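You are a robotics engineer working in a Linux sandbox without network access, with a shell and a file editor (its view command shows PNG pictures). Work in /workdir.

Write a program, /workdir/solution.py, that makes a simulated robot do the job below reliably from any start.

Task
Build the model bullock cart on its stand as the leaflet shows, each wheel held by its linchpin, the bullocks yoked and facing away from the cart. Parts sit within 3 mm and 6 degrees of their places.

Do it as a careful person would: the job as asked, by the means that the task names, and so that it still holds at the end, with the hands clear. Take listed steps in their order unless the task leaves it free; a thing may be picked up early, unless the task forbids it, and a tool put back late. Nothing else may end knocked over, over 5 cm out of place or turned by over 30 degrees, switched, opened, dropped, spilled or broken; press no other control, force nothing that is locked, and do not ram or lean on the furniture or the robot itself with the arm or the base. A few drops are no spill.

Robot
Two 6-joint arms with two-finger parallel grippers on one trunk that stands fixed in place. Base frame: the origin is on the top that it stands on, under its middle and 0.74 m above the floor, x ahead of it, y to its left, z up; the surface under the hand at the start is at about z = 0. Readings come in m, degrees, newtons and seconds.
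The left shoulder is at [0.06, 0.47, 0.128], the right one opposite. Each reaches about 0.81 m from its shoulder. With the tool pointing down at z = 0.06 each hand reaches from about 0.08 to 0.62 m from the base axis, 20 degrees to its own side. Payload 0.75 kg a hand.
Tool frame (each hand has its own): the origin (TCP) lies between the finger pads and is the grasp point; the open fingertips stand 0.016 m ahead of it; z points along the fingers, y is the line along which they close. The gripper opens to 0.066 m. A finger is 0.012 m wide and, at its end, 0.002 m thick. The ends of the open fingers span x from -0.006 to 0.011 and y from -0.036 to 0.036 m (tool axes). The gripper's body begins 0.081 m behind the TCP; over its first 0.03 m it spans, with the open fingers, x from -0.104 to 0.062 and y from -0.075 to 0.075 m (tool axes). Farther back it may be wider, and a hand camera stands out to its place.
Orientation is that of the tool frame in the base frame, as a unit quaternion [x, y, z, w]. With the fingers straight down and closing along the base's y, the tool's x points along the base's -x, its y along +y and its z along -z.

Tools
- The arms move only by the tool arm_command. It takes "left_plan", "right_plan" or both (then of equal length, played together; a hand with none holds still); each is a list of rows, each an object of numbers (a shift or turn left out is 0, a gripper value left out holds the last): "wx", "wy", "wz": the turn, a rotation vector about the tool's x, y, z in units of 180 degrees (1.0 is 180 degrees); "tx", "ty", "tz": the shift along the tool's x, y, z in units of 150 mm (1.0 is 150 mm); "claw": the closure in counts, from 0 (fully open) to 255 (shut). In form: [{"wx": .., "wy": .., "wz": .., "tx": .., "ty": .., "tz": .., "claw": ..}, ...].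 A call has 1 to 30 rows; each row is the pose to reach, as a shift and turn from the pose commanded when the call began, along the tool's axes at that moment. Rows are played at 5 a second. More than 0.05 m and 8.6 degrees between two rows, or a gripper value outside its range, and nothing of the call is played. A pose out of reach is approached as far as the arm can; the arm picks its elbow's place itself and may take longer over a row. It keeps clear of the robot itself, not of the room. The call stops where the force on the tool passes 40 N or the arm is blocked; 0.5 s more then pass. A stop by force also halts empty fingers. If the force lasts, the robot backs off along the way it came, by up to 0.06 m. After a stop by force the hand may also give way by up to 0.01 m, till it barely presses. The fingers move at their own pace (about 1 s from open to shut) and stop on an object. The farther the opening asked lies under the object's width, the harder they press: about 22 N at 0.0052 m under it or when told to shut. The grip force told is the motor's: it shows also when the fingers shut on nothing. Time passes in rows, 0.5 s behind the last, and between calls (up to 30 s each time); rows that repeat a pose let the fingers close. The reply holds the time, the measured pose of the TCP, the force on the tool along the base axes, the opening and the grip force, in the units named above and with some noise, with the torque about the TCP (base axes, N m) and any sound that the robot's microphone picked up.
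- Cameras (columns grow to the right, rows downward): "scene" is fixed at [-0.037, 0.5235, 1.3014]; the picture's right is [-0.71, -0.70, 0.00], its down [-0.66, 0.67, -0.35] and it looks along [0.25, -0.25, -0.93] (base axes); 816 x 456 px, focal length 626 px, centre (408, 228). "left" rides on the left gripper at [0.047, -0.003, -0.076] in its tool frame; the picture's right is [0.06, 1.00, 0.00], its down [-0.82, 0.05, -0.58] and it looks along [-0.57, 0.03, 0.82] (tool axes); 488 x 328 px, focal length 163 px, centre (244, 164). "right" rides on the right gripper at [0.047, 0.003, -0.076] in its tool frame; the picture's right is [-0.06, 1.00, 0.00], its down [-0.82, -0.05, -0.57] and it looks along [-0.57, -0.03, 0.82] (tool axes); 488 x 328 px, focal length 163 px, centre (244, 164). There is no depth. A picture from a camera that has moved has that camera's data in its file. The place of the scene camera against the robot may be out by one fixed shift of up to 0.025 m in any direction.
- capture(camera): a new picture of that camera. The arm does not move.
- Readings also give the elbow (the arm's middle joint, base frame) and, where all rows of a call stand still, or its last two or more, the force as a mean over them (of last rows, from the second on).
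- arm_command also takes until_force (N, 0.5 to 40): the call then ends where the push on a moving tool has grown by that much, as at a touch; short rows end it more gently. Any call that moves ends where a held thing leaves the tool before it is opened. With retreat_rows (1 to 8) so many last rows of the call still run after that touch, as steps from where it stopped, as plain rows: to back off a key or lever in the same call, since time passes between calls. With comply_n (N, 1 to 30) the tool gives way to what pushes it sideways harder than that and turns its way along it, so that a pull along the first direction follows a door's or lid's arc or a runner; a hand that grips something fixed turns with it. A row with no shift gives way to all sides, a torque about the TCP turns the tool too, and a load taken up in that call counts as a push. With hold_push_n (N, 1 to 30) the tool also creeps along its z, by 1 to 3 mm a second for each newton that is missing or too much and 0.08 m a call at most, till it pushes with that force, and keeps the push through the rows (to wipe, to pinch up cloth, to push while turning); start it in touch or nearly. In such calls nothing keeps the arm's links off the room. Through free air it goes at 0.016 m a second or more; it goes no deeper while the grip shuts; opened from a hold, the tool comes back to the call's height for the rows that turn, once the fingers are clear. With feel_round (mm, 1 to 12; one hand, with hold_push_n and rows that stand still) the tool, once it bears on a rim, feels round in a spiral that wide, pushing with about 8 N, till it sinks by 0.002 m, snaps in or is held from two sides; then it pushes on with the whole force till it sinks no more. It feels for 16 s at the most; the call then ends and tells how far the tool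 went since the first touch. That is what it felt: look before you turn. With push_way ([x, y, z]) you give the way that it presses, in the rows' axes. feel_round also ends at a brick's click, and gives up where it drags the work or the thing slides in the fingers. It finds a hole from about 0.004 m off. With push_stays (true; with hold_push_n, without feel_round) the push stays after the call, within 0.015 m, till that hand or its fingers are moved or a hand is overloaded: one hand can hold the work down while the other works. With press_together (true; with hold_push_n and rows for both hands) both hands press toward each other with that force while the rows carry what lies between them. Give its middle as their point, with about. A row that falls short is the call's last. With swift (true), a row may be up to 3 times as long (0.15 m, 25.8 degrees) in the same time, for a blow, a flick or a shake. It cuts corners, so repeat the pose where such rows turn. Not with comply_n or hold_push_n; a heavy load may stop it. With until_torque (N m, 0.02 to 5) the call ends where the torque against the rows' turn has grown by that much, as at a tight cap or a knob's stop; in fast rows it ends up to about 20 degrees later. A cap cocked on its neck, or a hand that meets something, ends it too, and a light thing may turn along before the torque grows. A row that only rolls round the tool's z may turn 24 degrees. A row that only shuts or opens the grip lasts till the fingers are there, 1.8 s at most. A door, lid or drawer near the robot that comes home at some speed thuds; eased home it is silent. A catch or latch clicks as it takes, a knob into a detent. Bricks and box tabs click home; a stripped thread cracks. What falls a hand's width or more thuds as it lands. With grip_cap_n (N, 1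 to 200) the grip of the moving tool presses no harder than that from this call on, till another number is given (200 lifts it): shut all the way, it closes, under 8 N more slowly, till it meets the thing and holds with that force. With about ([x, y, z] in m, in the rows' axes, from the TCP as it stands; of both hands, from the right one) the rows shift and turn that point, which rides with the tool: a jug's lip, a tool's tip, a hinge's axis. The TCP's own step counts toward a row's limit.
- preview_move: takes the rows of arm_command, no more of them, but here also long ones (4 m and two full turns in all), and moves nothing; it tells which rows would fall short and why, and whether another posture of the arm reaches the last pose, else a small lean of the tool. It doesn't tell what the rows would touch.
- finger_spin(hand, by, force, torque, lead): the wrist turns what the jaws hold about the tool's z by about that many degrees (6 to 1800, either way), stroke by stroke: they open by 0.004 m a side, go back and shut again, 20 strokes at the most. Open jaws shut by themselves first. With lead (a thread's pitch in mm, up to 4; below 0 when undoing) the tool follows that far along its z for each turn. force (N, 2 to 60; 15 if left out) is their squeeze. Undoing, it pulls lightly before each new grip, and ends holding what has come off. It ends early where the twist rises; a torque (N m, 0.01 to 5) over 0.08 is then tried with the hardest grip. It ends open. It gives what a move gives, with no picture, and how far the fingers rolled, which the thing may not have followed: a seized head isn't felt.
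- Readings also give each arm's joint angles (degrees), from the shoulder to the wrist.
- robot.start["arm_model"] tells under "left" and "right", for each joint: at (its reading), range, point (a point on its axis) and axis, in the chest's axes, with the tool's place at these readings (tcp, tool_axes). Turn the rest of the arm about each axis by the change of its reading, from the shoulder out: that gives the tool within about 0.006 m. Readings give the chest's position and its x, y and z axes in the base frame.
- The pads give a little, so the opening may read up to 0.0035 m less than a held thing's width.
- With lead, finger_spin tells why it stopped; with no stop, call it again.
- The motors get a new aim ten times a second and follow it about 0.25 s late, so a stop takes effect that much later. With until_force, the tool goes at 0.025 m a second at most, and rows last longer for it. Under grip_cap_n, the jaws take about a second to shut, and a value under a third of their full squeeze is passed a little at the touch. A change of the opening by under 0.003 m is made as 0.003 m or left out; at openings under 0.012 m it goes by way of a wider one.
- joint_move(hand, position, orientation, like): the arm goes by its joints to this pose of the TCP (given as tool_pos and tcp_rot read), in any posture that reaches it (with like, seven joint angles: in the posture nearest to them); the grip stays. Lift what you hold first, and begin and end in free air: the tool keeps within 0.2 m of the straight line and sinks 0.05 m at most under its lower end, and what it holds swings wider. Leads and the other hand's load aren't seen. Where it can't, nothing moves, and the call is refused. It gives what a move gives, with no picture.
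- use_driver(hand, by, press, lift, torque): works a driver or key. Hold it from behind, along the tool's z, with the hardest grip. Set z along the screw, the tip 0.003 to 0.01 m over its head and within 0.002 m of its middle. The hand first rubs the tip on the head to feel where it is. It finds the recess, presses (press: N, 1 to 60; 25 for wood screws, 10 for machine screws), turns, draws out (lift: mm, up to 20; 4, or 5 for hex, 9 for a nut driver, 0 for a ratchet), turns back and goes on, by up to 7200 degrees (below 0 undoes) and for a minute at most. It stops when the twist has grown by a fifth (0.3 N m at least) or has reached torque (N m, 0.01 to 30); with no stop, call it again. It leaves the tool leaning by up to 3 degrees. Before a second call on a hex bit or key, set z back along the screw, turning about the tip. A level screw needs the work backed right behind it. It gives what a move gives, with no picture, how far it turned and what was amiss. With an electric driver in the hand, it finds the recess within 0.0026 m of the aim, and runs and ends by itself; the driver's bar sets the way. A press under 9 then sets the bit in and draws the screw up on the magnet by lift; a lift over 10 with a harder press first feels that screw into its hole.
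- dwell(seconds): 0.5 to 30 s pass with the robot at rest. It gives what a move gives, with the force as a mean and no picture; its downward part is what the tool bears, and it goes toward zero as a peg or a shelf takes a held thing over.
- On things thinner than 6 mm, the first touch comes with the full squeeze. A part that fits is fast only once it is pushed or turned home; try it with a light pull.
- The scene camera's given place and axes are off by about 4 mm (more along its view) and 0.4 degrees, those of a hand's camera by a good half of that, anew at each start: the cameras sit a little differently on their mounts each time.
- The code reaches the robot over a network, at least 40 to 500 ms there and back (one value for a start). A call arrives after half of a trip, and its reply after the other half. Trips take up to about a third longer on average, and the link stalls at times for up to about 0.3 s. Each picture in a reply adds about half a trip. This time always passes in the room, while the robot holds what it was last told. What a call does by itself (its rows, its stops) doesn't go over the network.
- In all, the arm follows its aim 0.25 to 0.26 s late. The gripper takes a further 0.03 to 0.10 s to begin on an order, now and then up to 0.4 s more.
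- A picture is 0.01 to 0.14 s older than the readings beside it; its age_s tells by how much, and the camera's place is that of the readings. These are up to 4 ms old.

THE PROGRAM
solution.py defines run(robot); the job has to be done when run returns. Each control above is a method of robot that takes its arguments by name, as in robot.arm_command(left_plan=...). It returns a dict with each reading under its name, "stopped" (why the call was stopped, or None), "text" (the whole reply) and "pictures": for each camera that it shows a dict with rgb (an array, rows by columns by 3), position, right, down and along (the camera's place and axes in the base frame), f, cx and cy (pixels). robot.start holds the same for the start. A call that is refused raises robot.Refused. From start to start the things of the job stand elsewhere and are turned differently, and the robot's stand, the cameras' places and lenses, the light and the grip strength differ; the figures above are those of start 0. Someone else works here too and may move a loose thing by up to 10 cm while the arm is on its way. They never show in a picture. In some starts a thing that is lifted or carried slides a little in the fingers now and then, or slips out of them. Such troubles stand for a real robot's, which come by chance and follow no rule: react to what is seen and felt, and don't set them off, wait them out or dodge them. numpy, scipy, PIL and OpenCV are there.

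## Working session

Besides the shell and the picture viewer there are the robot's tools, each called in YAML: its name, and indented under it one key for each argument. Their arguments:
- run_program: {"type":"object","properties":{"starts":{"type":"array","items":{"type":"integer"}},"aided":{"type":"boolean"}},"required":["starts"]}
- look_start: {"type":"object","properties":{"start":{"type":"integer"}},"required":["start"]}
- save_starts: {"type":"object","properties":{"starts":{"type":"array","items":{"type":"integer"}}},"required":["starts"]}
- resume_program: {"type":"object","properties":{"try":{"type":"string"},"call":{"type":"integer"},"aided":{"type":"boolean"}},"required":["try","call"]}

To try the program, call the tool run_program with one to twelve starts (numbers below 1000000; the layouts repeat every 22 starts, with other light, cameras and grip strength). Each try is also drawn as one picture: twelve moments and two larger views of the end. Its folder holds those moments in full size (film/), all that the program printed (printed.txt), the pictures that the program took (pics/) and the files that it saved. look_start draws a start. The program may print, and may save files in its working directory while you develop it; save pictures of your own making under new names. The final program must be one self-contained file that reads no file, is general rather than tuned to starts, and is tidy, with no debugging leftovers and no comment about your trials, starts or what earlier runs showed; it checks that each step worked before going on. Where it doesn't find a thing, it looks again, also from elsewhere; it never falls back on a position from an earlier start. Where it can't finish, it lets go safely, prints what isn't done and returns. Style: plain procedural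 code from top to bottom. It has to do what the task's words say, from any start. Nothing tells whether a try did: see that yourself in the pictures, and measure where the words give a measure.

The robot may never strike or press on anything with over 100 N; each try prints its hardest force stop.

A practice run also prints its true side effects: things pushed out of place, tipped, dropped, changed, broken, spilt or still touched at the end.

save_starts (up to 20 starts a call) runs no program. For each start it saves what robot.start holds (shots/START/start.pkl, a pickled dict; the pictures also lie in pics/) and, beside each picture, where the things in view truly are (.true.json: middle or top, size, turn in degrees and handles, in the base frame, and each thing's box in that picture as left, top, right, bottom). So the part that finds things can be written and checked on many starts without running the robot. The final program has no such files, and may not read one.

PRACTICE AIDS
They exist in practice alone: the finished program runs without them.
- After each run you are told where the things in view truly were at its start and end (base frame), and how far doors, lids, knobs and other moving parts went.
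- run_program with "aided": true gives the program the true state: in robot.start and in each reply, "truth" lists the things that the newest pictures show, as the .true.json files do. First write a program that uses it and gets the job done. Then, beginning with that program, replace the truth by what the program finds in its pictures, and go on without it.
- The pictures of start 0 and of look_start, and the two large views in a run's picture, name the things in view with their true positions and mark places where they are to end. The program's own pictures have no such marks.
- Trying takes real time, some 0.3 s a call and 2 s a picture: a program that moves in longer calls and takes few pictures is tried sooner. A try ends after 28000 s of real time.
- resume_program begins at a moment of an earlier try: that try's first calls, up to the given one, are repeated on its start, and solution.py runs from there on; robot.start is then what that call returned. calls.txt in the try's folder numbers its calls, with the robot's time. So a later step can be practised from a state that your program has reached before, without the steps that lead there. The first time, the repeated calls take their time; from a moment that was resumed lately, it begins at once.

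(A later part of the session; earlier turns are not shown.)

```bash
cd /workdir && cat src/p7_planning.py
```

```text
# ---------------------------------------------------------------- the parts and how they may be held


def grips(point, closing, toward, width, leans, depth, cost=0.0, spare=14, play=1.0):
    """Ways to pinch a point, so far behind the fingertips, with the tool leaning about the closing line."""
    found = []
    for lean, s in itertools.product(leans, SIDES):
        ahead = apply(turn(closing, lean * DEG), toward)
        axes = np.c_[np.cross(s * closing, ahead), s * closing, ahead]
        tool = frame(np.array(point) * MM, axes) @ frame((depth * Z - TIP) * MM)
        found.append(Record(tool=tool, pinch=(TIP - depth * Z) * MM, width=width * MM, spare=spare * MM,
                            cost=cost, play=play))
    return found


def fingers_at(point, closing):
    """The two poses of a hand that points down with its fingertips at a point (mm)."""
    return [grip.tool for grip in grips(point, closing, -Z, 0, [0], 0)]


def opening(grip):
    return min(grip.width + grip.spare, FULL_GAP)


ROUND = [turn(Z, angle * DEG) for angle in range(0, 360, 15)]
HALF_TURN = [frame(), turn(Z, np.pi)]
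UP, OVER, DOWN = (0, 0, 0), (90, 0, 0), (180, 0, 0)
LEANS = range(-60, 61, 15)

# twins: turns after which a part looks the same. rests: turns (degrees) in which it may lie.
# feet: points that enter its seat first. depth: how far they go in. tolerance: how well they are aimed.
# hover: from how far above the seat it is lowered. All in millimetres.
KINDS = {
    "wheel": Record(
        twins=ROUND + [turn(Y, np.pi) @ spin for spin in ROUND], rests=[UP, OVER],
        feet=[(0, 0, 0)], depth=35.5, tolerance=0.7, hover=0,
        grips=grips((0, 36.5, 0), Z, -Y, 5.2, [0], 23.5, 0, 17) + grips((0, 0, 7), Y, -Z, 20.5, [0], 3, 1.5, 10)),
    "pin": Record(
        twins=ROUND, rests=[UP, OVER], feet=[(0, 0, 0)], depth=12.5, tolerance=0.3, hover=38,
        grips=grips((0, 0, 29), Y, -Z, 11.5, [0, 15, 30], 6, 0, 10)
        + grips((0, 0, 29), Y, -Z, 11.5, [45, 55], 3, 0.5, 9)
        + grips((0, 0, 29), Y, -Z, 11.5, [70, 90, 105], 2.6, 0.3, 8)
        + grips((0, 0, 14), Y, -Z, 5.5, [70, 90, 110], 3.3, 0.5, 8, 0.6)
        + [grip for x in (-2.5, 0, 2.5) for grip in grips((x, 0, 18.5), Z, Y, 37, [0], 3, 1 + abs(x) / 8, 10, 0.3)]),
    "bullock": Record(
        twins=[frame()], rests=[UP, OVER, (-90, 0, 0)],
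        feet=[(-30, 0, 0), (30, 0, 0)], depth=8, tolerance=0.27, hover=15,
        grips=grips((-8, 0, 52), Y, -Z, 25.5, LEANS, 6) + grips((10, 0, 52), Y, -Z, 23, [0, 15, 30, 45, 60], 5, 0.7)
        + grips((-18, 0, 52), Y, -Z, 23, [0, -15, -30, -45, -60], 5, 0.7)
        + [grip for s in SIDES for grip in grips((-8, 0, 52), unit(Y + 0.25 * s * Z), unit(0.25 * s * Y - Z), 26,
                                                 range(-30, 31, 15), 8, 0.8)
           + grips((-8, 0, 52), Z, s * Y, 33, [-20, 0, 20], 5, 1.5) + grips((0, 0, 4), X, s * Y, 59, [0], 4, 2)]),
    "bed": Record(
        twins=[frame()], rests=[UP, DOWN], feet=[(x, 0, 0) for x in PEGS_X], depth=11.5, tolerance=0.45, hover=22,
        grips=grips((-14, 0, 7), Y, -Z, 56, LEANS, 5) + grips((25, 0, 7), Y, -Z, 11.8, [0, 30, 60], 5, 1.5)
        + [grip for x in (-30, -50, -70, -90) for grip in grips((x, 0, 5), Y, Z, 56, [0], 4, 1.5)]
        + [grip for s in SIDES for grip in grips((-50, 24 * s, 6), Z, -s * Y, 12, [0], 12, 2)]),
    "rail": Record(
        twins=HALF_TURN, rests=[UP, OVER], feet=[(-42, 0, 0), (42, 0, 0)], depth=8, tolerance=0.27, hover=15,
        grips=[grip for x in (0, 13, 26, 38) for grip in grips((x, 0, 40), Y, -Z, 4.7, LEANS, 9, x / 50)]
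        + [grip for x in (-25, 25) for grip in grips((x, 0, 21.4), Z, Y, 42.5, [0], 1, 1, 10)]),
    "doll": Record(
        twins=ROUND, rests=[UP, OVER], feet=[(0, 0, 0)], depth=8, tolerance=0.5, hover=15,
        grips=grips((0, 0, 21), Y, -Z, 14, [0, 15, 30, 45, 60], 4) + grips((0, 0, 18), Y, -Z, 14, [75, 90], 3.5, 0.3)
        + grips((0, 0, 7), Y, -Z, 14, [90, 110], 3.5, 0.5)),
    "yoke": Record(
        twins=HALF_TURN, rests=[UP, (0, 90, 0)], feet=[(0, 0, 0)], depth=14, tolerance=0.45, hover=15,
        grips=grips((0, 0, 6), X, -Z, 13, [0, 15, 30, 45], 4) + grips((0, 25, 6), X, -Z, 13, LEANS, 4, 0.5)
        + grips((0, 30, 5), Z, X, 10, [-30, 0, 30], 4, 1)),
}


def new_part(name, kind, form, base, place, way=Z):
    """A part with its seat on a base; way is the direction in which it would come off."""
    part = new_thing(name, form, KINDS[kind].twins, KINDS[kind].rests)
    part.kind, part.base, part.way = KINDS[kind], base, way
    part.done, part.askew, part.tries, part.efforts = False, False, 0, 0
    part.seat = frame(np.array(place) * MM) @ turn(X, np.pi / 2 if kind == "wheel" else 0)
    part.feet, part.depth = np.array(part.kind.feet) * MM, part.kind.depth * MM
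    part.tolerance = part.kind.tolerance * MM
    part.blind = np.array([blindness(part, grip) for grip in part.kind.grips])
    return part


def blindness(part, grip):
    """A cost for a grip with which the hand's own camera cannot tell where the part's feet are."""
    arm = world.arms[0]
    view = inv(grip.tool @ arm.camera.pose)
    slope = outline(arm.lens, part.form, view, [(hand_shape(grip.width), inv(arm.camera.pose))]).slope
    carry = adjoint(grip.tool @ frame(TIP * MM))
    doubt = inv(inv(carry @ SLIPPED @ carry.T) + slope.T @ slope / (1 + len(slope) / 50))
    feet = [adjoint(frame(-foot))[:2] for foot in part.feet]
    return 0.8 * np.log1p(max(np.trace(foot @ doubt @ foot.T) for foot in feet) ** 0.5 / part.tolerance)


def list_things():
    """The things of the job; the parts come in the leaflet's order."""
    stand, world.leaflet = new_thing("stand", STAND), new_thing("leaflet", LEAFLET)
    world.landmarks = [stand, new_thing("first board", BOARD, HALF_TURN), new_thing("second board", BOARD, HALF_TURN)]
    sides = (("left", 1), ("right", -1))
    parts = [new_part(side + " wheel", "wheel", WHEEL, stand, (AXLE_X, 44.3 * s, AXLE_Z), s * Y) for side, s in sides]
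    parts += [new_part(side + " linchpin", "pin", PIN, stand, (AXLE_X, PIN_Y * s, 50.5)) for side, s in sides]
    parts += [new_part(coat + " bullock", "bullock", bullock(coat), stand, (72, y, 8))
              for coat, y in (("white", -32), ("black", 32))]
    bed = new_part("bed", "bed", BED, stand, (0, 0, 68))
    parts += [bed] + [new_part(side + " rail", "rail", RAIL, bed, (-75, 22 * s, 4)) for side, s in sides]
    parts += [new_part("doll", "doll", DOLL, bed, (-14, 0, 4)), new_part("yoke", "yoke", YOKE, bed, (YOKE_X, 0, 12))]
    world.stand, world.bed, world.parts = stand, bed, parts


def nearest_seat(part):
    pose, seats = relative(part.base, part)[0], part.seat @ part.twins
    return seats[(seats[:, :3, :3] * pose[:3, :3]).sum((1, 2)).argmax()]


def misfit(part):
    """How far a part is out of its seat along its way and across it, and by what angle it is turned."""
    pose, seat = relative(part.base, part)[0], nearest_seat(part)
    off = apply(pose, part.form.middle) - apply(seat, part.form.middle)
    turned = to_twist(inv(seat) @ pose)[3:]
    out = off @ part.way
    return out, norm(off - out * part.way), norm(turned[:2] if len(part.twins) >= len(ROUND) else turned)


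def off_centre(part):
    """How far to the cart's left the yoke is: the bed's play on its pegs lets the pole swing."""
    return apply(relative(world.stand, part)[0], part.form.middle)[1] * (part.form is YOKE)


def is_seated(part):
    out, across, angle = misfit(part)
    if part.form is PIN:
        return bool(abs(out) < 2.4 * MM and across < 3.5 * MM and angle < 14 * DEG)
    off = max(abs(out), across, 1.2 * abs(off_centre(part)))
    return bool(off < 2.4 * MM and angle < max(4.8 * DEG, 3 * MM / part.form.radius))


def is_threaded(part):
    """Whether a wheel is on its axle or the yoke on its peg, though not quite in place."""
    out, across, _ = misfit(part)
    return part.form in (WHEEL, YOKE) and abs(out) < part.depth - 3 * MM and across < 4 * MM


# ---------------------------------------------------------------- planning

STAND_OFF, LET_GO, PASS_COST = 18 * MM, 7 * MM, 2.5


def crowding(clear, least):
    """A cost for balls that are close to something; infinite if one is closer than least."""
    nearest = clear.min(-1)
    cost = np.log1p(np.exp(-np.maximum(clear, 0) / (1.5 * MM)).sum(-1) / 4) + np.clip(2 - nearest / MM, 0, 2)
    return np.where(nearest < least, np.inf, cost)


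def cheapest(costs, count):
    return np.argsort(costs)[:min(count, np.isfinite(costs).sum())]


def reach_costs(arm, scene, tools, gap, way):
    """For each of some tool poses, what it costs to have the hand there and to leave along a way."""
    cover, costs = hand_balls(gap), np.full(len(tools), np.inf)
    rough = np.maximum(strain(arm, tools, 0, gap), strain(arm, frame(1.4 * way) @ tools, 0, gap)) + 1 + tools[:, 2, 2]
    rough += np.maximum(norm(tools[:, :3, 3] - SHOULDER[arm.side], axis=1) - 0.56, 0) / 0.04
    best = cheapest(rough, 300)
    best = best[cheapest(rough[best] + crowding(clearances(scene, tools[best], cover[::7]), 0.5 * MM), 10)]
    costs[best] = rough[best]
    for part, least, weight in ((0, 0.5 * MM, 1), (0.2, 1 * MM, 0.4), (0.5, 1.2 * MM, 0.4), (1, 1.2 * MM, 0.4)):
        best = best[np.isfinite(costs[best])]
        costs[best] += weight * crowding(clearances(scene, frame(way * part) @ tools[best], cover), least)
    return costs


def seat_costs(arm, part, grip, scene):
    base = place_of(part.base)
    way = base[:3, :3] @ part.way * (part.depth + STAND_OFF)
    return grip.cost + reach_costs(arm, scene, base @ part.seat @ part.twins @ grip.tool, grip.width + LET_GO, way)


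@lru_cache(200)
def pass_costs(kind, give):
    """For each grip and twin, what it costs to take a part from a hand that has the grip give."""
    giver = np.vstack([hand_balls(give.width - 1 * MM), hand_balls(give.width + LET_GO)])
    scene = Record(tree=cKDTree(giver[:, :3]), slabs=[], floor=0)
    costs = np.full((len(kind.grips), len(kind.twins)), np.inf)
    for row, take in zip(costs, kind.grips):
        tools = inv(give.tool) @ np.array(kind.twins) @ take.tool
        apart = tools[:, 2, 2] < np.cos(55 * DEG)
        if apart.any():
            shut = hand_balls(take.width - 1 * MM)[1:-len(PALM_BALLS):2]
            clear = clearances(scene, tools[apart], np.vstack([shut, hand_balls(opening(take))[::2]]), -9)
            clear[:, -len(PALM_BALLS) // 2:] -= 12 * MM
            row[apart] = PASS_COST + take.cost + crowding(clear, 2.5 * MM) + 0.3 * abs(tools[apart, 2, 2] + 0.2)
    return costs


def costs_to_finish(part, passes):
    """For each arm and grip, the cost of seating the part after at most so many hand-overs."""
    scene, grips = obstacles(part), part.kind.grips
    costs = {arm: part.blind + [seat_costs(arm, part, grip, scene).min() for grip in grips] for arm in world.arms}
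    for _ in range(passes):
        steps = np.array([pass_costs(part.kind, give).min(1) for give in grips])
        costs = {arm: np.minimum(costs[arm], (steps + costs[arm.other]).min(1)) for arm in world.arms}
    return costs


def vary(costs, part):
    """After failures, the choice is left more and more to chance."""
    return costs + world.chance.uniform(0, min(0.5 * part.tries, 2), np.shape(costs))


def grip_like(grip, **changes):
    return Record(**{**vars(grip), **changes})


def pick_options(arm, part, grip, freedom, scene, way):
    """The costs of a grip on each twin; with some freedom also askew, and with more from any side and opened less.

    The part turns to fit as the fingers shut.
    """
    askew, twins = min(12 * DEG, 4 * MM / grip.width), np.tile(part.twins, (1 + 12 * freedom, 1, 1))
    ranges = np.array([0, 0, 0, askew, 8 * DEG, askew]) * freedom
    if freedom > 1:
        twins, grip = world.chance.choice(twins, 800), grip_like(grip, spare=7 * MM)
        ranges += (3 * MM, 0, 1.5 * MM, 0, 165 * DEG, 0)
    twists = world.chance.uniform(-ranges, ranges, (len(twins), 6))
    twists[:len(part.twins)] = 0
    twists[:, [0, 2, 3, 5]] *= grip.play
    tools = twins @ grip.tool @ motions(frame(), grip.pinch, twists)
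    costs = reach_costs(arm, scene, place_of(part) @ tools, opening(grip), way) + grip.cost
    costs = vary(costs + norm(twists / (6 * MM, 1, 3 * MM, askew, 1, askew), axis=1), part)
    return [(costs[k], grip_like(grip, tool=tools[k])) for k in cheapest(costs, 10)]


def is_reachable(arm, grip, part, way):
    """Whether the robot would let a hand make a grip, with a little to spare from the arm's base."""
    inward, wrist = (SHOULDER[arm.side] - apply(place_of(part) @ grip.tool, [0 * Z, -0.12 * Z])) * (1, 1, 0)
    if min(norm(inward), norm(wrist)) > 0.21:
        return True
    if abs(arm.gap - opening(grip)) > 1.5 * MM:
        set_gap(arm, opening(grip))
    tool = frame(2 * MM * unit(inward)) @ place_of(part) @ grip.tool
    return allowed(arm, [line_between(arm, frame(way * out) @ tool, tool) for out in (1.3, 0.9)])


def ways_on(arm, part, grip, finish):
    """For a part held with a grip: the costs of seating each twin, and of passing it to each grip and twin."""
    return (seat_costs(arm, part, grip, obstacles(part)) + blindness(part, grip),
            pass_costs(part.kind, grip) + finish[arm.other][:, None])


def ways_out(part):
    """Ways by which a hand may leave a part: up, and near an arm's base rather as far outward as there is room."""
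    middle, up = middle_of(part), 28 * MM * Z
    outward = (middle - SHOULDER[free_arms(middle)[0].side]) * (1, 1, 0)
    for slope in (0.55, 0.4, 0.25)[:3 * (norm(outward) < 0.15)]:
        way = up + slope * norm(up) * unit(outward)
        poses = np.array([frame(way * share) @ place_of(part) for share in np.linspace(0.1, 1, 10)])
        if clearances(obstacles(part), poses, part.cover, -1).min() > 1 * MM:
            return [way, up]
    return [up]


def plan_pick(part, way):
    """The arm and the grip, if there are any, with which to take a part that lies still."""
    scene, plans = obstacles(), [(np.inf, None, None)]
    lowest = moved(place_of(part), part.cover)[:, 2].min()
    scene.floor = max(lowest, 0) * (lowest < 4 * MM)
    for freedom, limit in enumerate((PASS_COST + 2, 4 * PASS_COST, np.inf)):
        finish = costs_to_finish(part, 2 * (freedom > 0))
        options = [(cost + min(finish[arm][g], 10), cost, arm, option)
                   for arm in world.arms for g, grip in enumerate(part.kind.grips)
                   for cost, option in pick_options(arm, part, grip, freedom, scene, way)]
        options = [option for option in sorted(options, key=itemgetter(0))[:100] if option[0] < limit + 3]
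        reachable = (option for option in options if is_reachable(*option[2:], part, way))
        for _, cost, arm, grip in itertools.islice(reachable, 1 + 4 * freedom):
            plans.append((cost + min(12, *map(np.min, ways_on(arm, part, grip, finish))), arm, grip))
        cost, arm, grip = min(plans, key=itemgetter(0))
        if cost < limit:
            note("plan", part.name, arm.side, "w", grip.width / MM, grip.tool[:3, 2], len(options), cost, freedom, (place_of(part) @ grip.tool)[:3, 2])
            break
    return arm, grip


def strokes_for(part, heart, shoulder):
    """Short level ways along which a part is free to slide, each with a cost for how cramped it would end."""
    scene, pose, found = obstacles(part), place_of(part), []
    for heading, length in itertools.product(ROUND, (16 * MM, 30 * MM, 50 * MM)):
        stroke = heading[:3, 0] * length
        poses = np.array([frame(stroke * share) @ pose for share in np.linspace(0, 0.85, 6)])
        clear = clearances(scene, poses, part.cover, -1).min(-1)
        if clear.min() > min(clear[0], 2 * MM) - 0.8 * MM:
            out = min(norm((heart + stroke - shoulder)[:2]), 0.165)
            found.append((stroke, length / (30 * MM) - min(clear[-1], 12 * MM) / (3 * MM) - out / (6 * MM)))
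    return sorted(found, key=itemgetter(1))[:20]


def plan_shove(part, way):
    """An arm, a place for its shut fingers behind a part, and the stroke with which they are to push it."""
    pose, scene, others, plans = place_of(part), obstacles(part), obstacles(part), []
    scene.slabs += [(inv(pose), solid) for solid in part.form.solids]
    heart = apply(pose, part.cover[:, :3].mean(0))
    arm, tips = free_arms(heart)[0], hand_balls(0)[hand_balls(0)[:, 2] > 8 * MM]
    for (stroke, cramped), height in itertools.product(strokes_for(part, heart, SHOULDER[arm.side]), (-1, 1.5, 3.7)):
        low, high = (-13, -4, height - 0.5, -45, -45, -25), (-3, 4, height + 0.5, 45, 45, 25)
        twists = world.chance.uniform(low, high, (400, 6)) * np.repeat([MM, DEG], 3)
        behind = frame(heart, np.c_[unit(stroke), np.cross(Z, unit(stroke)), Z]) @ motions(frame(), 0 * Z, twists)
        tools = behind @ world.chance.choice(fingers_at((0, 0, 0), X), len(behind))
        tools = tools[clearances(scene, tools, tips).min(-1) > 0.7 * MM]
        costs = reach_costs(arm, scene, tools, 0, way) + cramped + height
        tools, costs = tools[np.isfinite(costs)], costs[np.isfinite(costs)]
        costs += sum(0.5 * reach_costs(arm, others, frame(stroke * share) @ tools, 0, way) for share in (0.5, 1))
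        plans += [(costs[k], tools[k], stroke) for k in cheapest(vary(costs, part), 2)]
    for cost, tool, stroke in sorted(plans, key=itemgetter(0))[:40]:
        ends = [Record(tool=inv(pose) @ frame(stroke * share) @ tool, width=0, spare=0) for share in (0, 1)]
        if all(is_reachable(arm, grip, part, way) for grip in ends):
            note("shove", cost, stroke / MM, (apply(tool, FINGERTIPS)[0] - heart) / MM, tool[:3, 2], len(plans))
            return arm, ends[0], stroke
    raise Setback("no way to get at the " + part.name)


def plan_held(arm, part):
    """Either the pose in which to seat a held part, or else the grip with which the other hand is to take it."""
    grip = Record(tool=inv(part.pose), width=arm.gap + 0.7 * MM, cost=0)
    seats, passes = (vary(costs, part) for costs in ways_on(arm, part, grip, costs_to_finish(part, 2)))
    note("held", seats.min(), passes.min())
    if seats.min() > max(passes.min(), PASS_COST + 2):
        g, t = np.unravel_index(passes.argmin(), passes.shape)
        return None, grip_like(part.kind.grips[g], tool=part.twins[t] @ part.kind.grips[g].tool)
    if np.isinf(seats.min()):
        raise Setback("no way to seat the " + part.name)
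    note("seat", arm.side, seats.min(), (place_of(part.base) @ part.seat @ part.twins[seats.argmin()] @ grip.tool)[:3, 2])
    return part.seat @ part.twins[seats.argmin()], None


def meeting_places(giver, part, grip):
    """Poses of a held part, the best first, at which the other hand can take it with a grip."""
    count = 20000
    poses = np.tile(frame(), (count, 1, 1))
    poses[:, :3, :3] = Rotation.random(count, random_state=world.chance).as_matrix()
    poses[:, :3, 3] = world.chance.uniform((0.24, -0.08, 0.14), (0.38, 0.08, 0.22), (count, 3))
    gives, takes = poses @ inv(part.pose), poses @ grip.tool
    facing = (takes[:, 1, 2] - gives[:, 1, 2]) * np.sign(SHOULDER[giver.side][1])
    costs = strain(giver, gives) + strain(giver.other, takes) - facing + 0.5 * (gives[:, 2, 2] + takes[:, 2, 2])
    costs += 0.1 * abs(joints_at(giver.side, gives) - giver.joints).max(1)
    best, scene = cheapest(costs, 60), obstacles()
    clear = np.minimum(room(scene, gives[best], load_balls(giver), 0.05),
                       room(scene, takes[best], hand_balls(opening(grip)), 0.05))
    return poses[best[clear > 20 * MM]]


def resting_places(arm, part):
    """Tool poses, the best first, that would leave a held part lying on a free and even place on a board."""
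    chance, scene, cover, poses = world.chance, obstacles(), part.cover[::9], []
    for _ in range(3000):
        spot = apply(place_of(chance.choice(world.landmarks[1:])), np.r_[chance.uniform(-0.08, 0.08, 2), 0.017])
        lying = chance.choice(part.rests) @ chance.choice(part.twins)
        poses.append(frame(spot) @ turn(Z, chance.uniform(0, 7)) @ lying)
    poses = np.array(poses)[room(scene, frame(22 * MM * Z) @ poses, cover) > 20 * MM]
    uneven = np.array([(world.uneven.query(moved(pose, cover)[:, :2])[0] < 15 * MM).mean() for pose in poses])
    tools = (poses @ inv(part.pose))[uneven <= np.percentile(np.r_[uneven, 1], 20)]
    return tools[cheapest(reach_costs(arm, scene, tools, arm.gap + LET_GO, 30 * MM * Z), 5)]
```

```bash
cd /workdir && cat src/p8_actions.py src/p9_job.py
```

```text
# ---------------------------------------------------------------- taking, passing and seating a part

FINGERTIPS, COLLAR = np.array([TIP]) * MM, 12.7 * MM * Z


def watch(arm, size, watcher=None):
    """Measures how the part lies in the hand, with the hand's own camera and perhaps the other's."""
    part = arm.held
    if arm.gap < 0.8 * MM:
        lose(arm)
        raise Loss("the %s has slipped out of the fingers" % part.name)
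    disturb(part, size)
    before = part.pose  # dev
    seen = watcher and look(watcher, part)
    seen = look(arm, part, 0 if seen else 0.65) or seen
    slid = to_twist(frame(-TIP * MM) @ part.pose @ inv(before) @ frame(TIP * MM)) * U6  # dev
    if norm(slid[:3]) > 2 or norm(slid[3:]) > 5: note("SLID", part.name, slid, -place_of(arm)[2, :3])  # dev
    return seen


def confirm(body):
    """Makes sure of where a thing is, and looks for it if it is not where it was."""
    if body.known and (inspect(body) or inspect(body)):
        return
    say("looking for", body.name)
    if body in world.parts and np.hypot(*misfit(body)[:2]) < body.depth + 2 * STAND_OFF:
        put_in_seat(body)
        if inspect(body) and inspect(body):
            return attach(body, None)
    find(body, [])
    inspect(body)


def reach_for(arm, part, grip, way):
    """Brings the hand, as wide open as a grip needs, in along a way to a part."""
    def tool(out):
        return frame(way * out) @ place_of(part) @ grip.tool

    set_gap(arm, opening(grip))
    travel(arm, tool(1.3))
    if look(arm, part) is False:
        raise Setback("the %s is not where it was" % part.name)
    try:
        settle(arm, line_between(arm, tool(1.3), tool(0.8)), FINGERTIPS, 0.6, 1.5 * MM, 3)
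        if look(arm, part) is False:
            raise Setback("the %s is not where it was" % part.name)
        for _ in range(3):
            line = line_between(arm, tool(0.9), tool(0))
            if off_line(arm, line, FINGERTIPS, 0.8) < 1.1 * MM:
                break
            settle(arm, line, FINGERTIPS, 0.8, 0.7 * MM, 5)
            look(arm, part)
        note("at grip", to_twist(inv(tool(0)) @ place_of(arm)) * U6)
    except Setback:
        shift(arm, way)
        disturb(part, 1)
        raise


def close_on(arm, part, grip, way):
    """Takes hold of a part. The gap between the fingers tells whether they have it."""
    reach_for(arm, part, grip, way)
    set_gap(arm, 0)
    note("gap", arm.gap / MM, grip.width / MM)
    spare = 0.3 * MM if part.parent in world.arms else 3 * MM
    if part.form is PIN and abs(grip.width - arm.gap - norm(COLLAR) - 1 * MM) < 2 * MM:
        # Taken by its ends, the pin has slid in up to its collar.
        part.pose = part.pose @ frame(-COLLAR / 2)
    elif not -min(5 * MM, 1.2 * MM + 0.14 * grip.width) < arm.gap - grip.width < spare:
        set_gap(arm, opening(grip))
        shift(arm, way)
        disturb(part, 1)
        raise Setback("the fingers missed the " + part.name)
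    attach(part, arm)
    arm.held = part


def let_go(arm, way):
    """Opens the fingers a little and draws them off along a way; upward, at first by the shoulder alone."""
    set_gap(arm, arm.gap + LET_GO + 1 * MM)
    arm.held = None
    if unit(way)[2] > 0.99:
        follow(arm, arm.joints - np.outer((0, 5, 10, 14), dip(arm, place_of(arm))))
    return shift(arm, way)


def set_down(arm):
    """Lays what a hand holds on a free place, to be found again later."""
    park(arm.other)
    for tool in resting_places(arm, arm.held):
        if travel_to_any(arm, [frame(25 * MM * Z) @ tool]):
            follow(arm, line_between(arm, place_of(arm), tool))
            lose(arm)
            let_go(arm, 30 * MM * Z)
            return
    raise Setback("no place to lay down the " + arm.held.name)


def shove(part, way):
    """Pushes a part with shut fingers to where there is more room, unless the board beside it turns out to be gone."""
    board = min(world.landmarks[1:], key=lambda board: norm(middle_of(board) - middle_of(part)))
    before = middle_of(board)
    confirm(board)
    if norm(middle_of(board) - before) < 5 * MM:
        arm, grip, stroke = plan_shove(part, way)
        park(arm.other)
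        reach_for(arm, part, grip, way)
        here = place_of(arm)
        follow(arm, line_between(arm, here, frame(stroke - 0.7 * MM * Z) @ here, 2 * MM))
        shift(arm, way - 3 * MM * unit(stroke))
        put(part, frame(0.8 * stroke) @ place_of(part), spread((3, 3, 0.5), (1, 1, 6)))
        disturb(board, 0.5)
        probe("shoved", middle_of(part) / MM)  # dev


def pick(part):
    ways = ways_out(part)
    for way in ways:
        arm, grip = plan_pick(part, way)
        if arm:
            break
    else:
        shove(part, ways[part.tries % len(ways)])
        raise Setback("there was no room to take the " + part.name)
    park(arm.other)
    close_on(arm, part, grip, way)
    if is_threaded(part):
        part.goal = nearest_seat(part)
        push_home(arm, part, line_between(arm, place_of(arm), tool_for(part, -1 * MM), 2.5 * MM), None)
        release(arm, part, None)
    else:
        shift(arm, way)
        watch(arm, 1.2)
        note("lifted", to_twist(inv(grip.tool) @ inv(part.pose)) * U6, arm.gap / MM)


def hand_over(giver, part, grip):
    taker, places = giver.other, meeting_places(giver, part, grip)
    if not len(places):
        raise Setback("no place to pass the " + part.name)
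    park(taker)
    travel(giver, places[0] @ inv(part.pose))
    watch(giver, 0.5)
    inspect(part)
    back = -(places[0] @ grip.tool)[:3, 2] * 25 * MM
    close_on(taker, part, grip, back)
    if not let_go(giver, -place_of(giver)[:3, 2] * 35 * MM):
        set_gap(giver, 0)
        attach(part, giver)
        giver.held = part
        let_go(taker, back)
        raise Setback("the hands caught on each other")
    watch(taker, 1.2, giver)
    note("passed", to_twist(inv(grip.tool) @ inv(part.pose)) * U6, taker.gap / MM)


def tool_for(part, out):
    """The pose of the hand that holds a part when that is so far out of its seat."""
    return place_of(part.base) @ frame(part.way * out) @ part.goal @ inv(part.pose)


def show(arm, part):
    """Holds a part out in the open, where the other hand's camera measures how it lies in the fingers."""
    seated = tool_for(part, 0)
    about = frame(-apply(seated @ part.pose, part.form.middle))
    tools = frame((0.3, 0.17 * SHOULDER[arm.side][1], 0.18)) @ np.array(ROUND) @ about @ seated
    costs = strain(arm, tools) + 0.4 * abs(joints_at(arm.side, tools) - joints_at(arm.side, seated)).max(1)
    park(arm.other)
    travel_to_any(arm, tools[cheapest(costs, 4)])
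    watch(arm, 0.5)
    seen = 0
    for attempt in range(5):
        if inspect(part):
            seen += 1
        elif not seen:
            watch(arm, attempt)
        note("shown", seen, vagueness(part, arm, part.feet) / MM)
        if seen and vagueness(part, arm, part.feet) < part.tolerance * (0.7 + 0.3 * seen):
            break
    park(arm.other)
    if not seen:
        raise Setback("the %s cannot be made out in the hand" % part.name)


def way_in(arm, part, spare):
    """Lines of readings: one that ends just before the seat, and one on from there a little way into it."""
    if part.way[2] == 0:
        before = tool_for(part, part.depth + (3 + spare) * MM)
        return (line_between(arm, tool_for(part, part.depth + STAND_OFF), before, 3 * MM),
                line_between(arm, before, tool_for(part, part.depth - 13 * MM), 2.5 * MM))
    # Going down by the shoulder alone leaves the other joints where they have settled.
    tool = tool_for(part, part.depth - 0.7 * MM)
    rim, down = readings_for(arm, tool), dip(arm, tool)
    heights = np.r_[part.kind.hover, np.arange(part.kind.hover - 5, -1, -3.3) + 5][:-1]
    return rim - np.outer(np.r_[heights, 5] + spare, down), rim + np.outer((-4, -2, 0, 1.5, 3), down)


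def aim(arm, part, watcher):
    """Brings a part to rest just before its seat. Gives the line on which it is to go in."""
    for attempt in range(10):
        watch(arm, 0.05, watcher)
        before, inside = way_in(arm, part, 0 if attempt else 4)
        feet, doubt = apply(part.pose, part.feet), vagueness(part, arm, part.feet)
        note("aim", off_line(arm, before, feet, 0.1) / MM, "doubt", doubt / MM, vagueness(part, part.base, part.feet) / MM, np.array(misfit(part)) * U6[1:4])
        if max(world.stand.misses, part.base.misses) > 1:
            raise Setback("the %s is not where it was" % part.base.name)
        if part.misses > 2 + part.tries or doubt > (0.8 + 0.2 * part.tries) * MM + 1.5 * part.tolerance:
            raise Setback("the %s has shifted in the fingers" % part.name)
        tolerance = part.tolerance * min(1 + 0.2 * attempt, 2)
        if attempt == 9 or attempt and off_line(arm, before, feet, 0.1) < 1.15 * tolerance:
            return inside
        settle(arm, before, feet, 0.1, tolerance * (1 if attempt else 3))


def jog(part):
    """Allows for a touch having moved the stand and the part's base."""
    disturb(world.stand, 0.4)
    if part.base is world.bed:
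        disturb(world.bed, 0.4)


def push_home(arm, part, line, watcher):
    """Moves a part along a line, and on into its seat for as long as it follows. Gives how far out it stays."""
    before = min(misfit(part)[0], part.depth)
    for overshoot in (0, 1, 2, 2):
        follow(arm, line)
        jog(part)
        watch(arm, 0.4, watcher)
        out = misfit(part)[0]
        note("entered", np.array(misfit(part)) * U6[1:4], "hand", to_twist(inv(tool_for(part, 0)) @ place_of(arm)) * U6)
        if out < 1.5 * MM or out > before - 1.3 * MM and (part.way[2] or out > part.depth / 2):
            break
        before, end = out, 0.5 * MM if part.way[2] else -overshoot * MM
        line = line_between(arm, place_of(arm), tool_for(part, end), 2.5 * MM)
    return out


def put_in_seat(part):
    put(part, part.seat if part.form is PIN else nearest_seat(part), spread(0.25, 0.6), part.base)
    disturb(part, 1 if part.form is PIN else 0.4)


def check(part, seen=None):
    """Looks at a part until it is clear whether it sits in its place. No single view decides against it."""
    ayes = noes = 0
    for _ in range(7):
        if seen and is_seated(part):
            ayes += 1
            if ayes > noes and vagueness(part, part.base, [part.form.middle]) < (0.45 + 0.15 * ayes) * MM:
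                break
        elif seen is not None:
            noes += 1
            if noes > ayes + 1:
                break
            put_in_seat(part)
        seen = inspect(part)
        note("inspected", seen, np.array(misfit(part)) * U6[1:4], vagueness(part, part.base, [part.form.middle]) / MM)
    part.done = ayes > noes and is_seated(part)
    part.askew = part.done and part.form is PIN and not straighten(part)


def rest_on_base(part):
    """Lets a part ride with its base, allowing for it to sink the rest of the way."""
    sink = np.r_[part.way * misfit(part)[0], 0, 0, 0]
    attach(part, part.base)
    if part.form is PIN:
        put_in_seat(part)
    disturb(part, 0.6)
    loosen(part, own_doubt(part, np.outer(sink, sink), place_of(part.base)))


def release(arm, part, watcher):
    for _ in range(5):
        note("off centre", off_centre(part) / MM)
        if abs(off_centre(part)) < 0.8 * MM:
            break
        shift(arm, -0.9 * off_centre(part) * place_of(world.stand)[:3, 1])
        jog(part)
        watch(arm, 0.2, watcher)
    rest_on_base(part)
    let_go(arm, Z * 20 * MM)
    jog(part)
    seen = any([look(camera, part) for camera in (arm, watcher) if camera]) or None
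    note("released", seen, np.array(misfit(part)) * U6[1:4], vagueness(part, part.base, [part.form.middle]) / MM)
    check(part, seen)
    if not part.done:
        attach(part, None)
        raise Setback("the %s is not in its place" % part.name)


def seat(arm, part, goal):
    part.goal = goal
    show(arm, part)
    travel(arm, tool_for(part, part.depth + STAND_OFF))
    watch(arm, 0.1)
    arm.bound_for = [tool_for(part, part.depth * k) for k in (0, 0.5, 1)]
    views = good_views(arm.other, part, (0.12, 0.2), arm.bound_for[-1] @ inv(place_of(arm)))
    watcher = arm.other if travel_to_any(arm.other, views) else None
    arm.bound_for = []
    checkpoint("standoff")
    for attempt in range(3):
        # After a miss the aim is scattered a little, in case it has a steady error.
        scatter = 0.15 * MM * min(attempt + part.tries, 4)
        part.goal = frame(np.cross(part.way, world.chance.normal(size=3)) * scatter) @ goal
        out = push_home(arm, part, aim(arm, part, watcher), watcher)
        if out < 0.53 * part.depth:
            return release(arm, part, watcher)
        say("miss", part.name, out / MM)
        shift(arm, place_of(part.base)[:3, :3] @ part.way * (part.depth + 10 * MM - out))
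        jog(part)
        disturb(part, 0.2)
    raise Setback("the %s does not go in" % part.name)


# ---------------------------------------------------------------- the job


def advance(part):
    """Does the next thing that a part needs."""
    for arm in world.arms:
        if arm.held and arm.held is not part:
            set_down(arm)
    for mark in world.landmarks:
        if mark.misses > 1 and (mark is world.stand or part.parent not in world.arms):
            confirm(mark)
    if part.base is world.bed and world.bed.misses > 1:
        check(world.bed)
    elif part.parent in world.arms:
        goal, grip = plan_held(part.parent, part)
        if grip:
            hand_over(part.parent, part, grip)
        else:
            seat(part.parent, part, goal)
    else:
        confirm(part)
        if is_seated(part):
            rest_on_base(part)
            check(part)
        if board_holding(part):
            work_loose(part, board_holding(part))
        elif not part.done:
            pick(part)


def build():
    """Works through the parts in their order. At every third setback a part is laid down and the cart looked over."""
    for _ in range(250):
        part = next((part for part in world.parts if not part.done), None)
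        if not part:
            return
        try:
            advance(part)
        except (Setback, Loss) as setback:
            say(setback)
            part.tries += 1
            if part.tries > 15:
                raise Defeat(setback) from None
            if part.tries % 3 == 0:
                with suppress(Setback, Loss):
                    if part.parent in world.arms:
                        set_down(part.parent)
                    if part.tries % 6 == 0 and not any(arm.held for arm in world.arms):
                        survey()
                    review()
        checkpoint(part.name + " done" * part.done)
    raise Defeat("the work makes no headway")


def review():
    """Looks once more at all that has been built."""
    for part in filter(attrgetter("done"), world.parts):
        disturb(part, 0.5)
        with suppress(Setback):
            check(part)
    note("review", [part.name for part in world.parts if not part.done])


def run(robot):
    set_up(robot)
    list_things()
    try:
        survey()
        checkpoint("survey")
        for _ in range(3):
            build()
            review()
            if all(part.done for part in world.parts):
                break
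    except Trouble as trouble:
        print("Stopped:", trouble)
    for arm in world.arms * 3:
        with suppress(Trouble):
            if arm.held:
                set_down(arm)
            park(arm)
    left = [part.name for part in world.parts if part.askew or not part.done]
    print("Not in place: " + ", ".join(left) if left else "The cart is built.")
```

```bash
cd /workdir && cat src/p6_looking.py src/p4_filter.py
```

```text
# ---------------------------------------------------------------- looking

MOUNTS = {"left": from_twist([0.04705, -0.0027, -0.0752, -0.48996, -0.46076, 1.45931]),
          "right": from_twist([0.04705, 0.0028, -0.0766, -0.46829, -0.49793, 1.57509])}
MOUNT_DOUBT, READING_DOUBT = spread(2, 0.3), np.diag((np.array([1.5, 1, 1, 4, 1.2, 1.5]) * DEG) ** 2)
CLEAR_RAY = unit(np.array([-0.2, 0, 1]))


def upright(x, y, z, heading=0):
    """A tool pose with the fingers down."""
    return frame((x, y, z)) @ turn(Z, heading * DEG) @ turn(Y, np.pi)


def set_up(robot):
    world.robot, world.chance, world.doubt = robot, np.random.default_rng(1), np.zeros((0, 0))
    world.bodies, world.things, world.arms = [], [], []
    world.floor, world.span, world.knocks, world.uneven = 0, (-1, 1), 0, cKDTree([(0, 0)])
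    for side, s in zip(SHOULDER, SIDES):
        arm = new_body(side, None, frame(), WOBBLE)
        arm.side, arm.held, arm.bound_for, arm.home = side, None, [], upright(0.27, 0.42 * s, 0.2)
        arm.joints, arm.offsets, arm.lag, arm.run_ups = np.zeros(6), np.zeros(6), np.zeros((2, 6)), 0
        arm.offset_slot = new_states(READING_DOUBT)
        arm.camera = new_body(side + " camera", None, MOUNTS[side], MOUNT_DOUBT, arm)
        world.arms.append(arm)
    take_readings(robot.start)
    for arm, other in zip(world.arms, world.arms[::-1]):
        arm.other = other
        renew_command(arm)
        arm.lens = as_picture(arm, robot.start["pictures"][arm.side])


def new_thing(name, form, twins=(frame(),), rests=[(0, 0, 0)]):
    body = new_body(name, form, frame(), spread(1, 1))
    body.known, body.cover, body.twins = False, skin(form), np.array(twins)
    body.rests = resting_poses(form, body.twins, rests)
    world.things.append(body)
    return body


def put(body, pose, doubt, parent=None):
    """Forgets where a thing was and takes it to be at this pose, with a doubt given in the base's axes."""
    world.doubt[body.slot], world.doubt[:, body.slot] = 0, 0
    body.pose, body.parent, body.known = pose, parent, True
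    loosen(body, own_doubt(body, doubt, frame(middle_of(body))))


def postures():
    return [(arm.joints, arm.form) for arm in world.arms]


def as_picture(arm, shot):
    return Record(arm=arm, postures=postures(), rgb=np.ascontiguousarray(shot["rgb"], np.uint8), f=shot["f"],
                  centre=np.array([shot["cx"], shot["cy"]]) - 0.5)


def take_picture(arm):
    return as_picture(arm, world.robot.capture(camera=arm.side)["pictures"][arm.side])


def own_hand(arm):
    """The hand as it blocks the view of its own camera."""
    return arm.form, inv(arm.camera.pose)


def middle_of(body):
    return apply(place_of(body), body.form.middle)


def share_in_view(picture, body):
    """The share of a body that is in the picture and not behind the fingers."""
    points = apply(relative(picture.arm.camera, body)[0], body.cover[::7, :3])
    return (in_frame(picture, pixels(picture, points)) & ~hidden(*own_hand(picture.arm), points)).mean()


SLID, JOGGED, SLIPPED = spread((2.5, 2.5, 0), (0, 0, 1.2)), spread(1.5, 3), spread((1.3, 0.4, 1.3), (1.3, 4, 1.3))
ROCKING = adjoint(frame(7.7 * MM * Z)) @ np.r_[0, 0, 0, 5 * DEG * Y]


def likely_shift(body):
    """The doubt of a body that was disturbed. A held one mostly slides down between the pads."""
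    if body.form is PIN and body.parent is world.stand:
        return spread((0.15, 0.15, 0.8), 0.4) + np.outer(ROCKING, ROCKING)
    if body.parent in world.arms:
        tool = place_of(body.parent)
        down = np.r_[tool[2, :3] * (1, 0, 1) * 2 * MM, 0, 0, 0]
        return own_doubt(body, SLIPPED + np.outer(down, down), tool @ frame((TIP - 5 * Z) * MM))
    return own_doubt(body, SLID if body in world.landmarks else JOGGED, frame(middle_of(body)))


def disturb(body, size):
    loosen(body, likely_shift(body) * size**2)


def is_sound(fit):
    return bool(fit.count >= 15 and fit.surprise < 45 and fit.support > max(0.5, 0.48 - 0.55 * fit.evidence))


def outdoes(fit, other):
    """Whether a fit from farther afield is so much better that the body must have moved."""
    margin = 0.025 + 0.4 / len(fit.edges.uv) ** 0.5
    return fit.score > other.score + margin and (fit.support > other.support + 0.03 or not is_sound(other))


def see(picture, body, enough=0.93):
    """Fits a body, farther afield till enough of its outline is borne out, and takes that in. None: not in view."""
    best, extra = None, 0
    for wider in (0, 1, 3.5):
        fit = fit_body(picture, body, likely_shift(body) * wider**2)
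        if fit and (not best or outdoes(fit, best)):
            best, extra = fit, likely_shift(body) * wider**2
        if not best or is_sound(best) * (1 if best.merit > 0.72 else best.support) >= enough:
            break
    good = best and is_sound(best)
    log_fit(picture, body, best, good, extra)
    if good:
        loosen(body, extra)
        take_fit(picture, body, best)
        body.misses = 0
    elif best and best.edges.weight.sum() > 40:
        body.misses += 1
    return good


def placed_picture(arm, body):
    """A new picture for a body, with the camera placed by the landmarks and by the hand that holds the body."""
    picture = take_picture(arm)
    for mark in world.landmarks + [world.bed] * world.bed.done:
        if mark.known and mark is not body:
            see(picture, mark, 0.6 if mark.form is BOARD else 0.85)
    if body is arm.other.held:
        see(picture, arm.other, 0)
    return picture


def look(arm, body, enough=0.93):
    return see(placed_picture(arm, body), body, enough)


def views_of(arm, point, distances, steepest, flattest):
    """Tool poses, the easiest first, from which the camera looks past the fingers at a point."""
    chance, count = world.chance, 2500
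    angles = np.c_[chance.uniform(0, 360, count), 180 - chance.uniform(steepest, flattest, count),
                   chance.uniform(0, 360, count)]
    tools = np.tile(frame(), (count, 1, 1))
    tools[:, :3, :3] = Rotation.from_euler("ZYZ", angles, degrees=True).as_matrix()
    seen_at = arm.camera.pose[:3, 3] + CLEAR_RAY * chance.uniform(*distances, (count, 1))
    tools[:, :3, 3] = point - (tools[:, :3, :3] @ seen_at[..., None])[..., 0]
    costs = strain(arm, tools) + 0.25 * abs(joints_at(arm.side, tools) - arm.joints).max(1)
    costs[norm((tools[:, :3, 3] - SHOULDER[arm.side])[:, :2], axis=1) < 0.17] = np.inf
    order = np.argsort(costs)[:min(200, np.isfinite(costs).sum())]
    scene = obstacles(arm=arm.other if arm.other.held else None)
    order = order[room(scene, tools[order], load_balls(arm), 0.02) > 16 * MM]
    return tools[order], costs[order]


def view_gain(arm, tool, body, ahead):
    """How much a picture from this pose would tell of a body, once that and its holder have moved ahead."""
    view = inv(tool @ arm.camera.pose)
    others = [other for other in world.things if other.known and other is not body]
    blockers = [own_hand(arm)] + [(other.form, view @ place_of(other)) for other in others]
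    if arm.other.held:
        blockers.append((arm.other.form, view @ ahead @ place_of(arm.other)))
    edges = outline(arm.lens, body.form, view @ ahead @ place_of(body), blockers)
    weight = edges.weight.copy()
    for other in set(others) & set(world.parts) - {getattr(body, "base", None)}:
        weight[hidden(other.form, view @ place_of(other), edges.points * 3)] *= 0.15
    doubt = world.doubt[body.slot, body.slot] + 0.03 * likely_shift(body)
    return np.linalg.slogdet(np.eye(6) + 5 * doubt @ (edges.slope.T * weight) @ edges.slope)[1]


def good_views(arm, body, distances, ahead=frame()):
    """The tool poses from which an empty hand's camera would learn most about a body."""
    tools, costs = (column[:45] for column in views_of(arm, apply(ahead, middle_of(body)), distances, 10, 100))
    gains = np.array([view_gain(arm, tool, body, ahead) for tool in tools])
    useful = np.flatnonzero(gains > 2)
    note("views", arm.side, body.name, len(useful), len(tools), float(gains.max(initial=0)), distances)
    return tools[useful[np.argsort(1.5 * costs[useful] - gains[useful])[:3]]]


def free_arms(point):
    """The arms that hold nothing, the nearest to a point first."""
    return sorted((arm for arm in world.arms if not arm.held), key=lambda arm: norm(point - SHOULDER[arm.side]))


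def view_of(body):
    """A picture of a body from a good place, if a free hand can get to one."""
    near = 0.1 + 0.5 * body.form.radius
    for distances, arm in itertools.product(((near, near + 0.06), (0.2, 0.3)), free_arms(middle_of(body))):
        tools = good_views(arm, body, distances)
        if len(tools) and not arm.other.held:
            park(arm.other)
        if travel_to_any(arm, tools):
            return placed_picture(arm, body)
    return None


def inspect(body):
    """Looks at a body from a good place. Tells whether it was seen."""
    picture = view_of(body)
    return picture and see(picture, body)


def vagueness(body, base, points):
    """The largest standard deviation of some points of a body against a base."""
    slopes = [adjoint(frame(-point))[:3] @ relative(base, body)[1] for point in points]
    return max(np.linalg.eigvalsh(slope @ world.doubt @ slope.T)[-1] for slope in slopes) ** 0.5


# ---------------------------------------------------------------- what is where
# One Kalman filter holds the pose of every body (hands, cameras, things) and the errors of the
# joint readings. A body's pose is kept in the frame of its parent: a hand, the stand or none.

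world = Record()
WOBBLE = spread(0.3, 0.12)


def new_states(doubt):
    size = len(world.doubt)
    world.doubt = np.pad(world.doubt, (0, 6))
    world.doubt[size:, size:] = doubt
    return slice(size, size + 6)


def new_body(name, form, pose, doubt, parent=None):
    body = Record(name=name, form=form, pose=pose, parent=parent, slot=new_states(doubt),
                  side=None, known=True, misses=0)
    world.bodies.append(body)
    return body


def locate(body):
    """A body's pose in the base frame, and its twist per unit of each state of the filter."""
    above, slope = locate(body.parent) if body.parent else (frame(), np.zeros((6, len(world.doubt))))
    if body.side:
        above = tool_at(body.side, body.joints + body.offsets)
        slope[:, body.offset_slot] = jacobian(body.side, body.joints + body.offsets)
    slope = adjoint(inv(body.pose)) @ slope
    slope[:, body.slot] += np.eye(6)
    return above @ body.pose, slope


def place_of(body):
    return locate(body)[0]


def relative(base, body):
    """As locate, but in the frame of another body."""
    (base_pose, base_slope), (pose, slope) = locate(base), locate(body)
    pose = inv(base_pose) @ pose
    return pose, slope - adjoint(inv(pose)) @ base_slope


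def shift_states(change):
    for body in world.bodies:
        body.pose = body.pose @ from_twist(change[body.slot])
        if body.side:
            body.offsets = body.offsets + change[body.offset_slot]


def blend(measure, matrix, vector):
    """Takes in normal equations for a twist; measure() gives that twist and its slope."""
    done = np.zeros(len(world.doubt))
    for _ in range(3):
        twist, slope = measure()
        gain = world.doubt @ slope.T @ inv(np.eye(6) + matrix @ slope @ world.doubt @ slope.T)
        change = gain @ (vector + matrix @ (slope @ done - twist))
        shift_states(change - done)
        done = change
    doubt = world.doubt - gain @ matrix @ slope @ world.doubt
    world.doubt = (doubt + doubt.T) / 2


def own_doubt(body, doubt, about):
    """A doubt that is given in the frame about, in the body's own frame."""
    carry = adjoint(inv(place_of(body)) @ about)
    return carry @ doubt @ carry.T


def loosen(body, doubt):
    world.doubt[body.slot, body.slot] += doubt


def attach(body, parent):
    """Makes a body, where it is now, ride with a new parent."""
    body.pose, slope = relative(parent, body) if parent else locate(body)
    body.parent = parent
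    carry = np.eye(len(world.doubt))
    carry[body.slot] = slope
    world.doubt = carry @ world.doubt @ carry.T


def set_joints(arm, joints):
    """New readings. The part of their error that depends on the posture fades into a new one."""
    kept = np.exp(-abs(joints - arm.joints).sum() / 1.0 - 0.01)
    arm.joints, arm.pose = joints, from_twist(kept * to_twist(arm.pose))
    world.doubt[arm.slot] *= kept
    world.doubt[:, arm.slot] *= kept
    world.doubt[arm.slot, arm.slot] += (1 - kept**2) * WOBBLE


def take_fit(picture, body, fit):
    """Takes a fit into the filter, trusting it no further than the model and the lens allow."""
    middle = fit.edges.points.mean(0)
    distance = norm(middle) / MM
    sight = frame(middle, Rotation.align_vectors([middle], [Z])[0].as_matrix())
    carry = adjoint(inv(fit.anchor) @ sight)
    floor = carry @ spread(distance * np.array([6e-4, 6e-4, 2e-3]), 0.08) @ carry.T
    weight = 1 / (1 + fit.count / 300)
    soften = inv(np.eye(6) + weight * fit.matrix @ floor) * weight

    def measure():
        pose, slope = relative(picture.arm.camera, body)
        return to_twist(inv(fit.anchor) @ pose), slope

    blend(measure, soften @ fit.matrix, soften @ fit.vector)


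def blockers_in(picture, but):
    """The shapes, with their poses in the camera's frame, that may hide the body but."""
    view = inv(place_of(picture.arm.camera))
    return [(body.form, view @ place_of(body)) for body in world.bodies
            if body.form and body.known and body is not but]


def best_fit(picture, form, expected, doubt, blockers):
    """The best fit of a shape within a doubt, or None if too little of it would be in view."""
    edges = outline(picture, form, expected, blockers)
    if len(edges.uv) < 10:
        return None
    picture = dulled(picture) if form is PIN else picture
    wide = np.percentile(((edges.slope @ doubt) * edges.slope).sum(1), 90) ** 0.5
    starts = [expected] * int(wide < 3) + (rough_fits(picture, form, expected, doubt, blockers) if wide > 0.8 else [])
    fits = [fit for fit in (fine_fit(picture, form, start, expected, doubt, blockers) for start in starts) if fit]
    for fit in fits:
        off = to_twist(inv(expected @ frame(form.middle)) @ fit.pose @ frame(form.middle))
        off = adjoint(frame(form.middle)) @ off
        fit.surprise = off @ np.linalg.solve(doubt + spread(0.1, 0.05), off)
        fit.score = (fit.merit - CHANCE_MERIT) * min(fit.edges.weight.sum() / edges.weight.sum(), 1.25)
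        fit.score -= fit.surprise / 300
        fit.evidence = (fit.merit - CHANCE_MERIT) * fit.edges.weight.sum() ** 0.5 - 1
    return max(fits, key=lambda fit: fit.score, default=None)


def fit_body(picture, body, extra=0):
    """Fits a body near where the filter expects it, give or take an extra doubt."""
    expected, slope = relative(picture.arm.camera, body)
    return best_fit(picture, body.form, expected, slope @ world.doubt @ slope.T + extra, blockers_in(picture, body))
```

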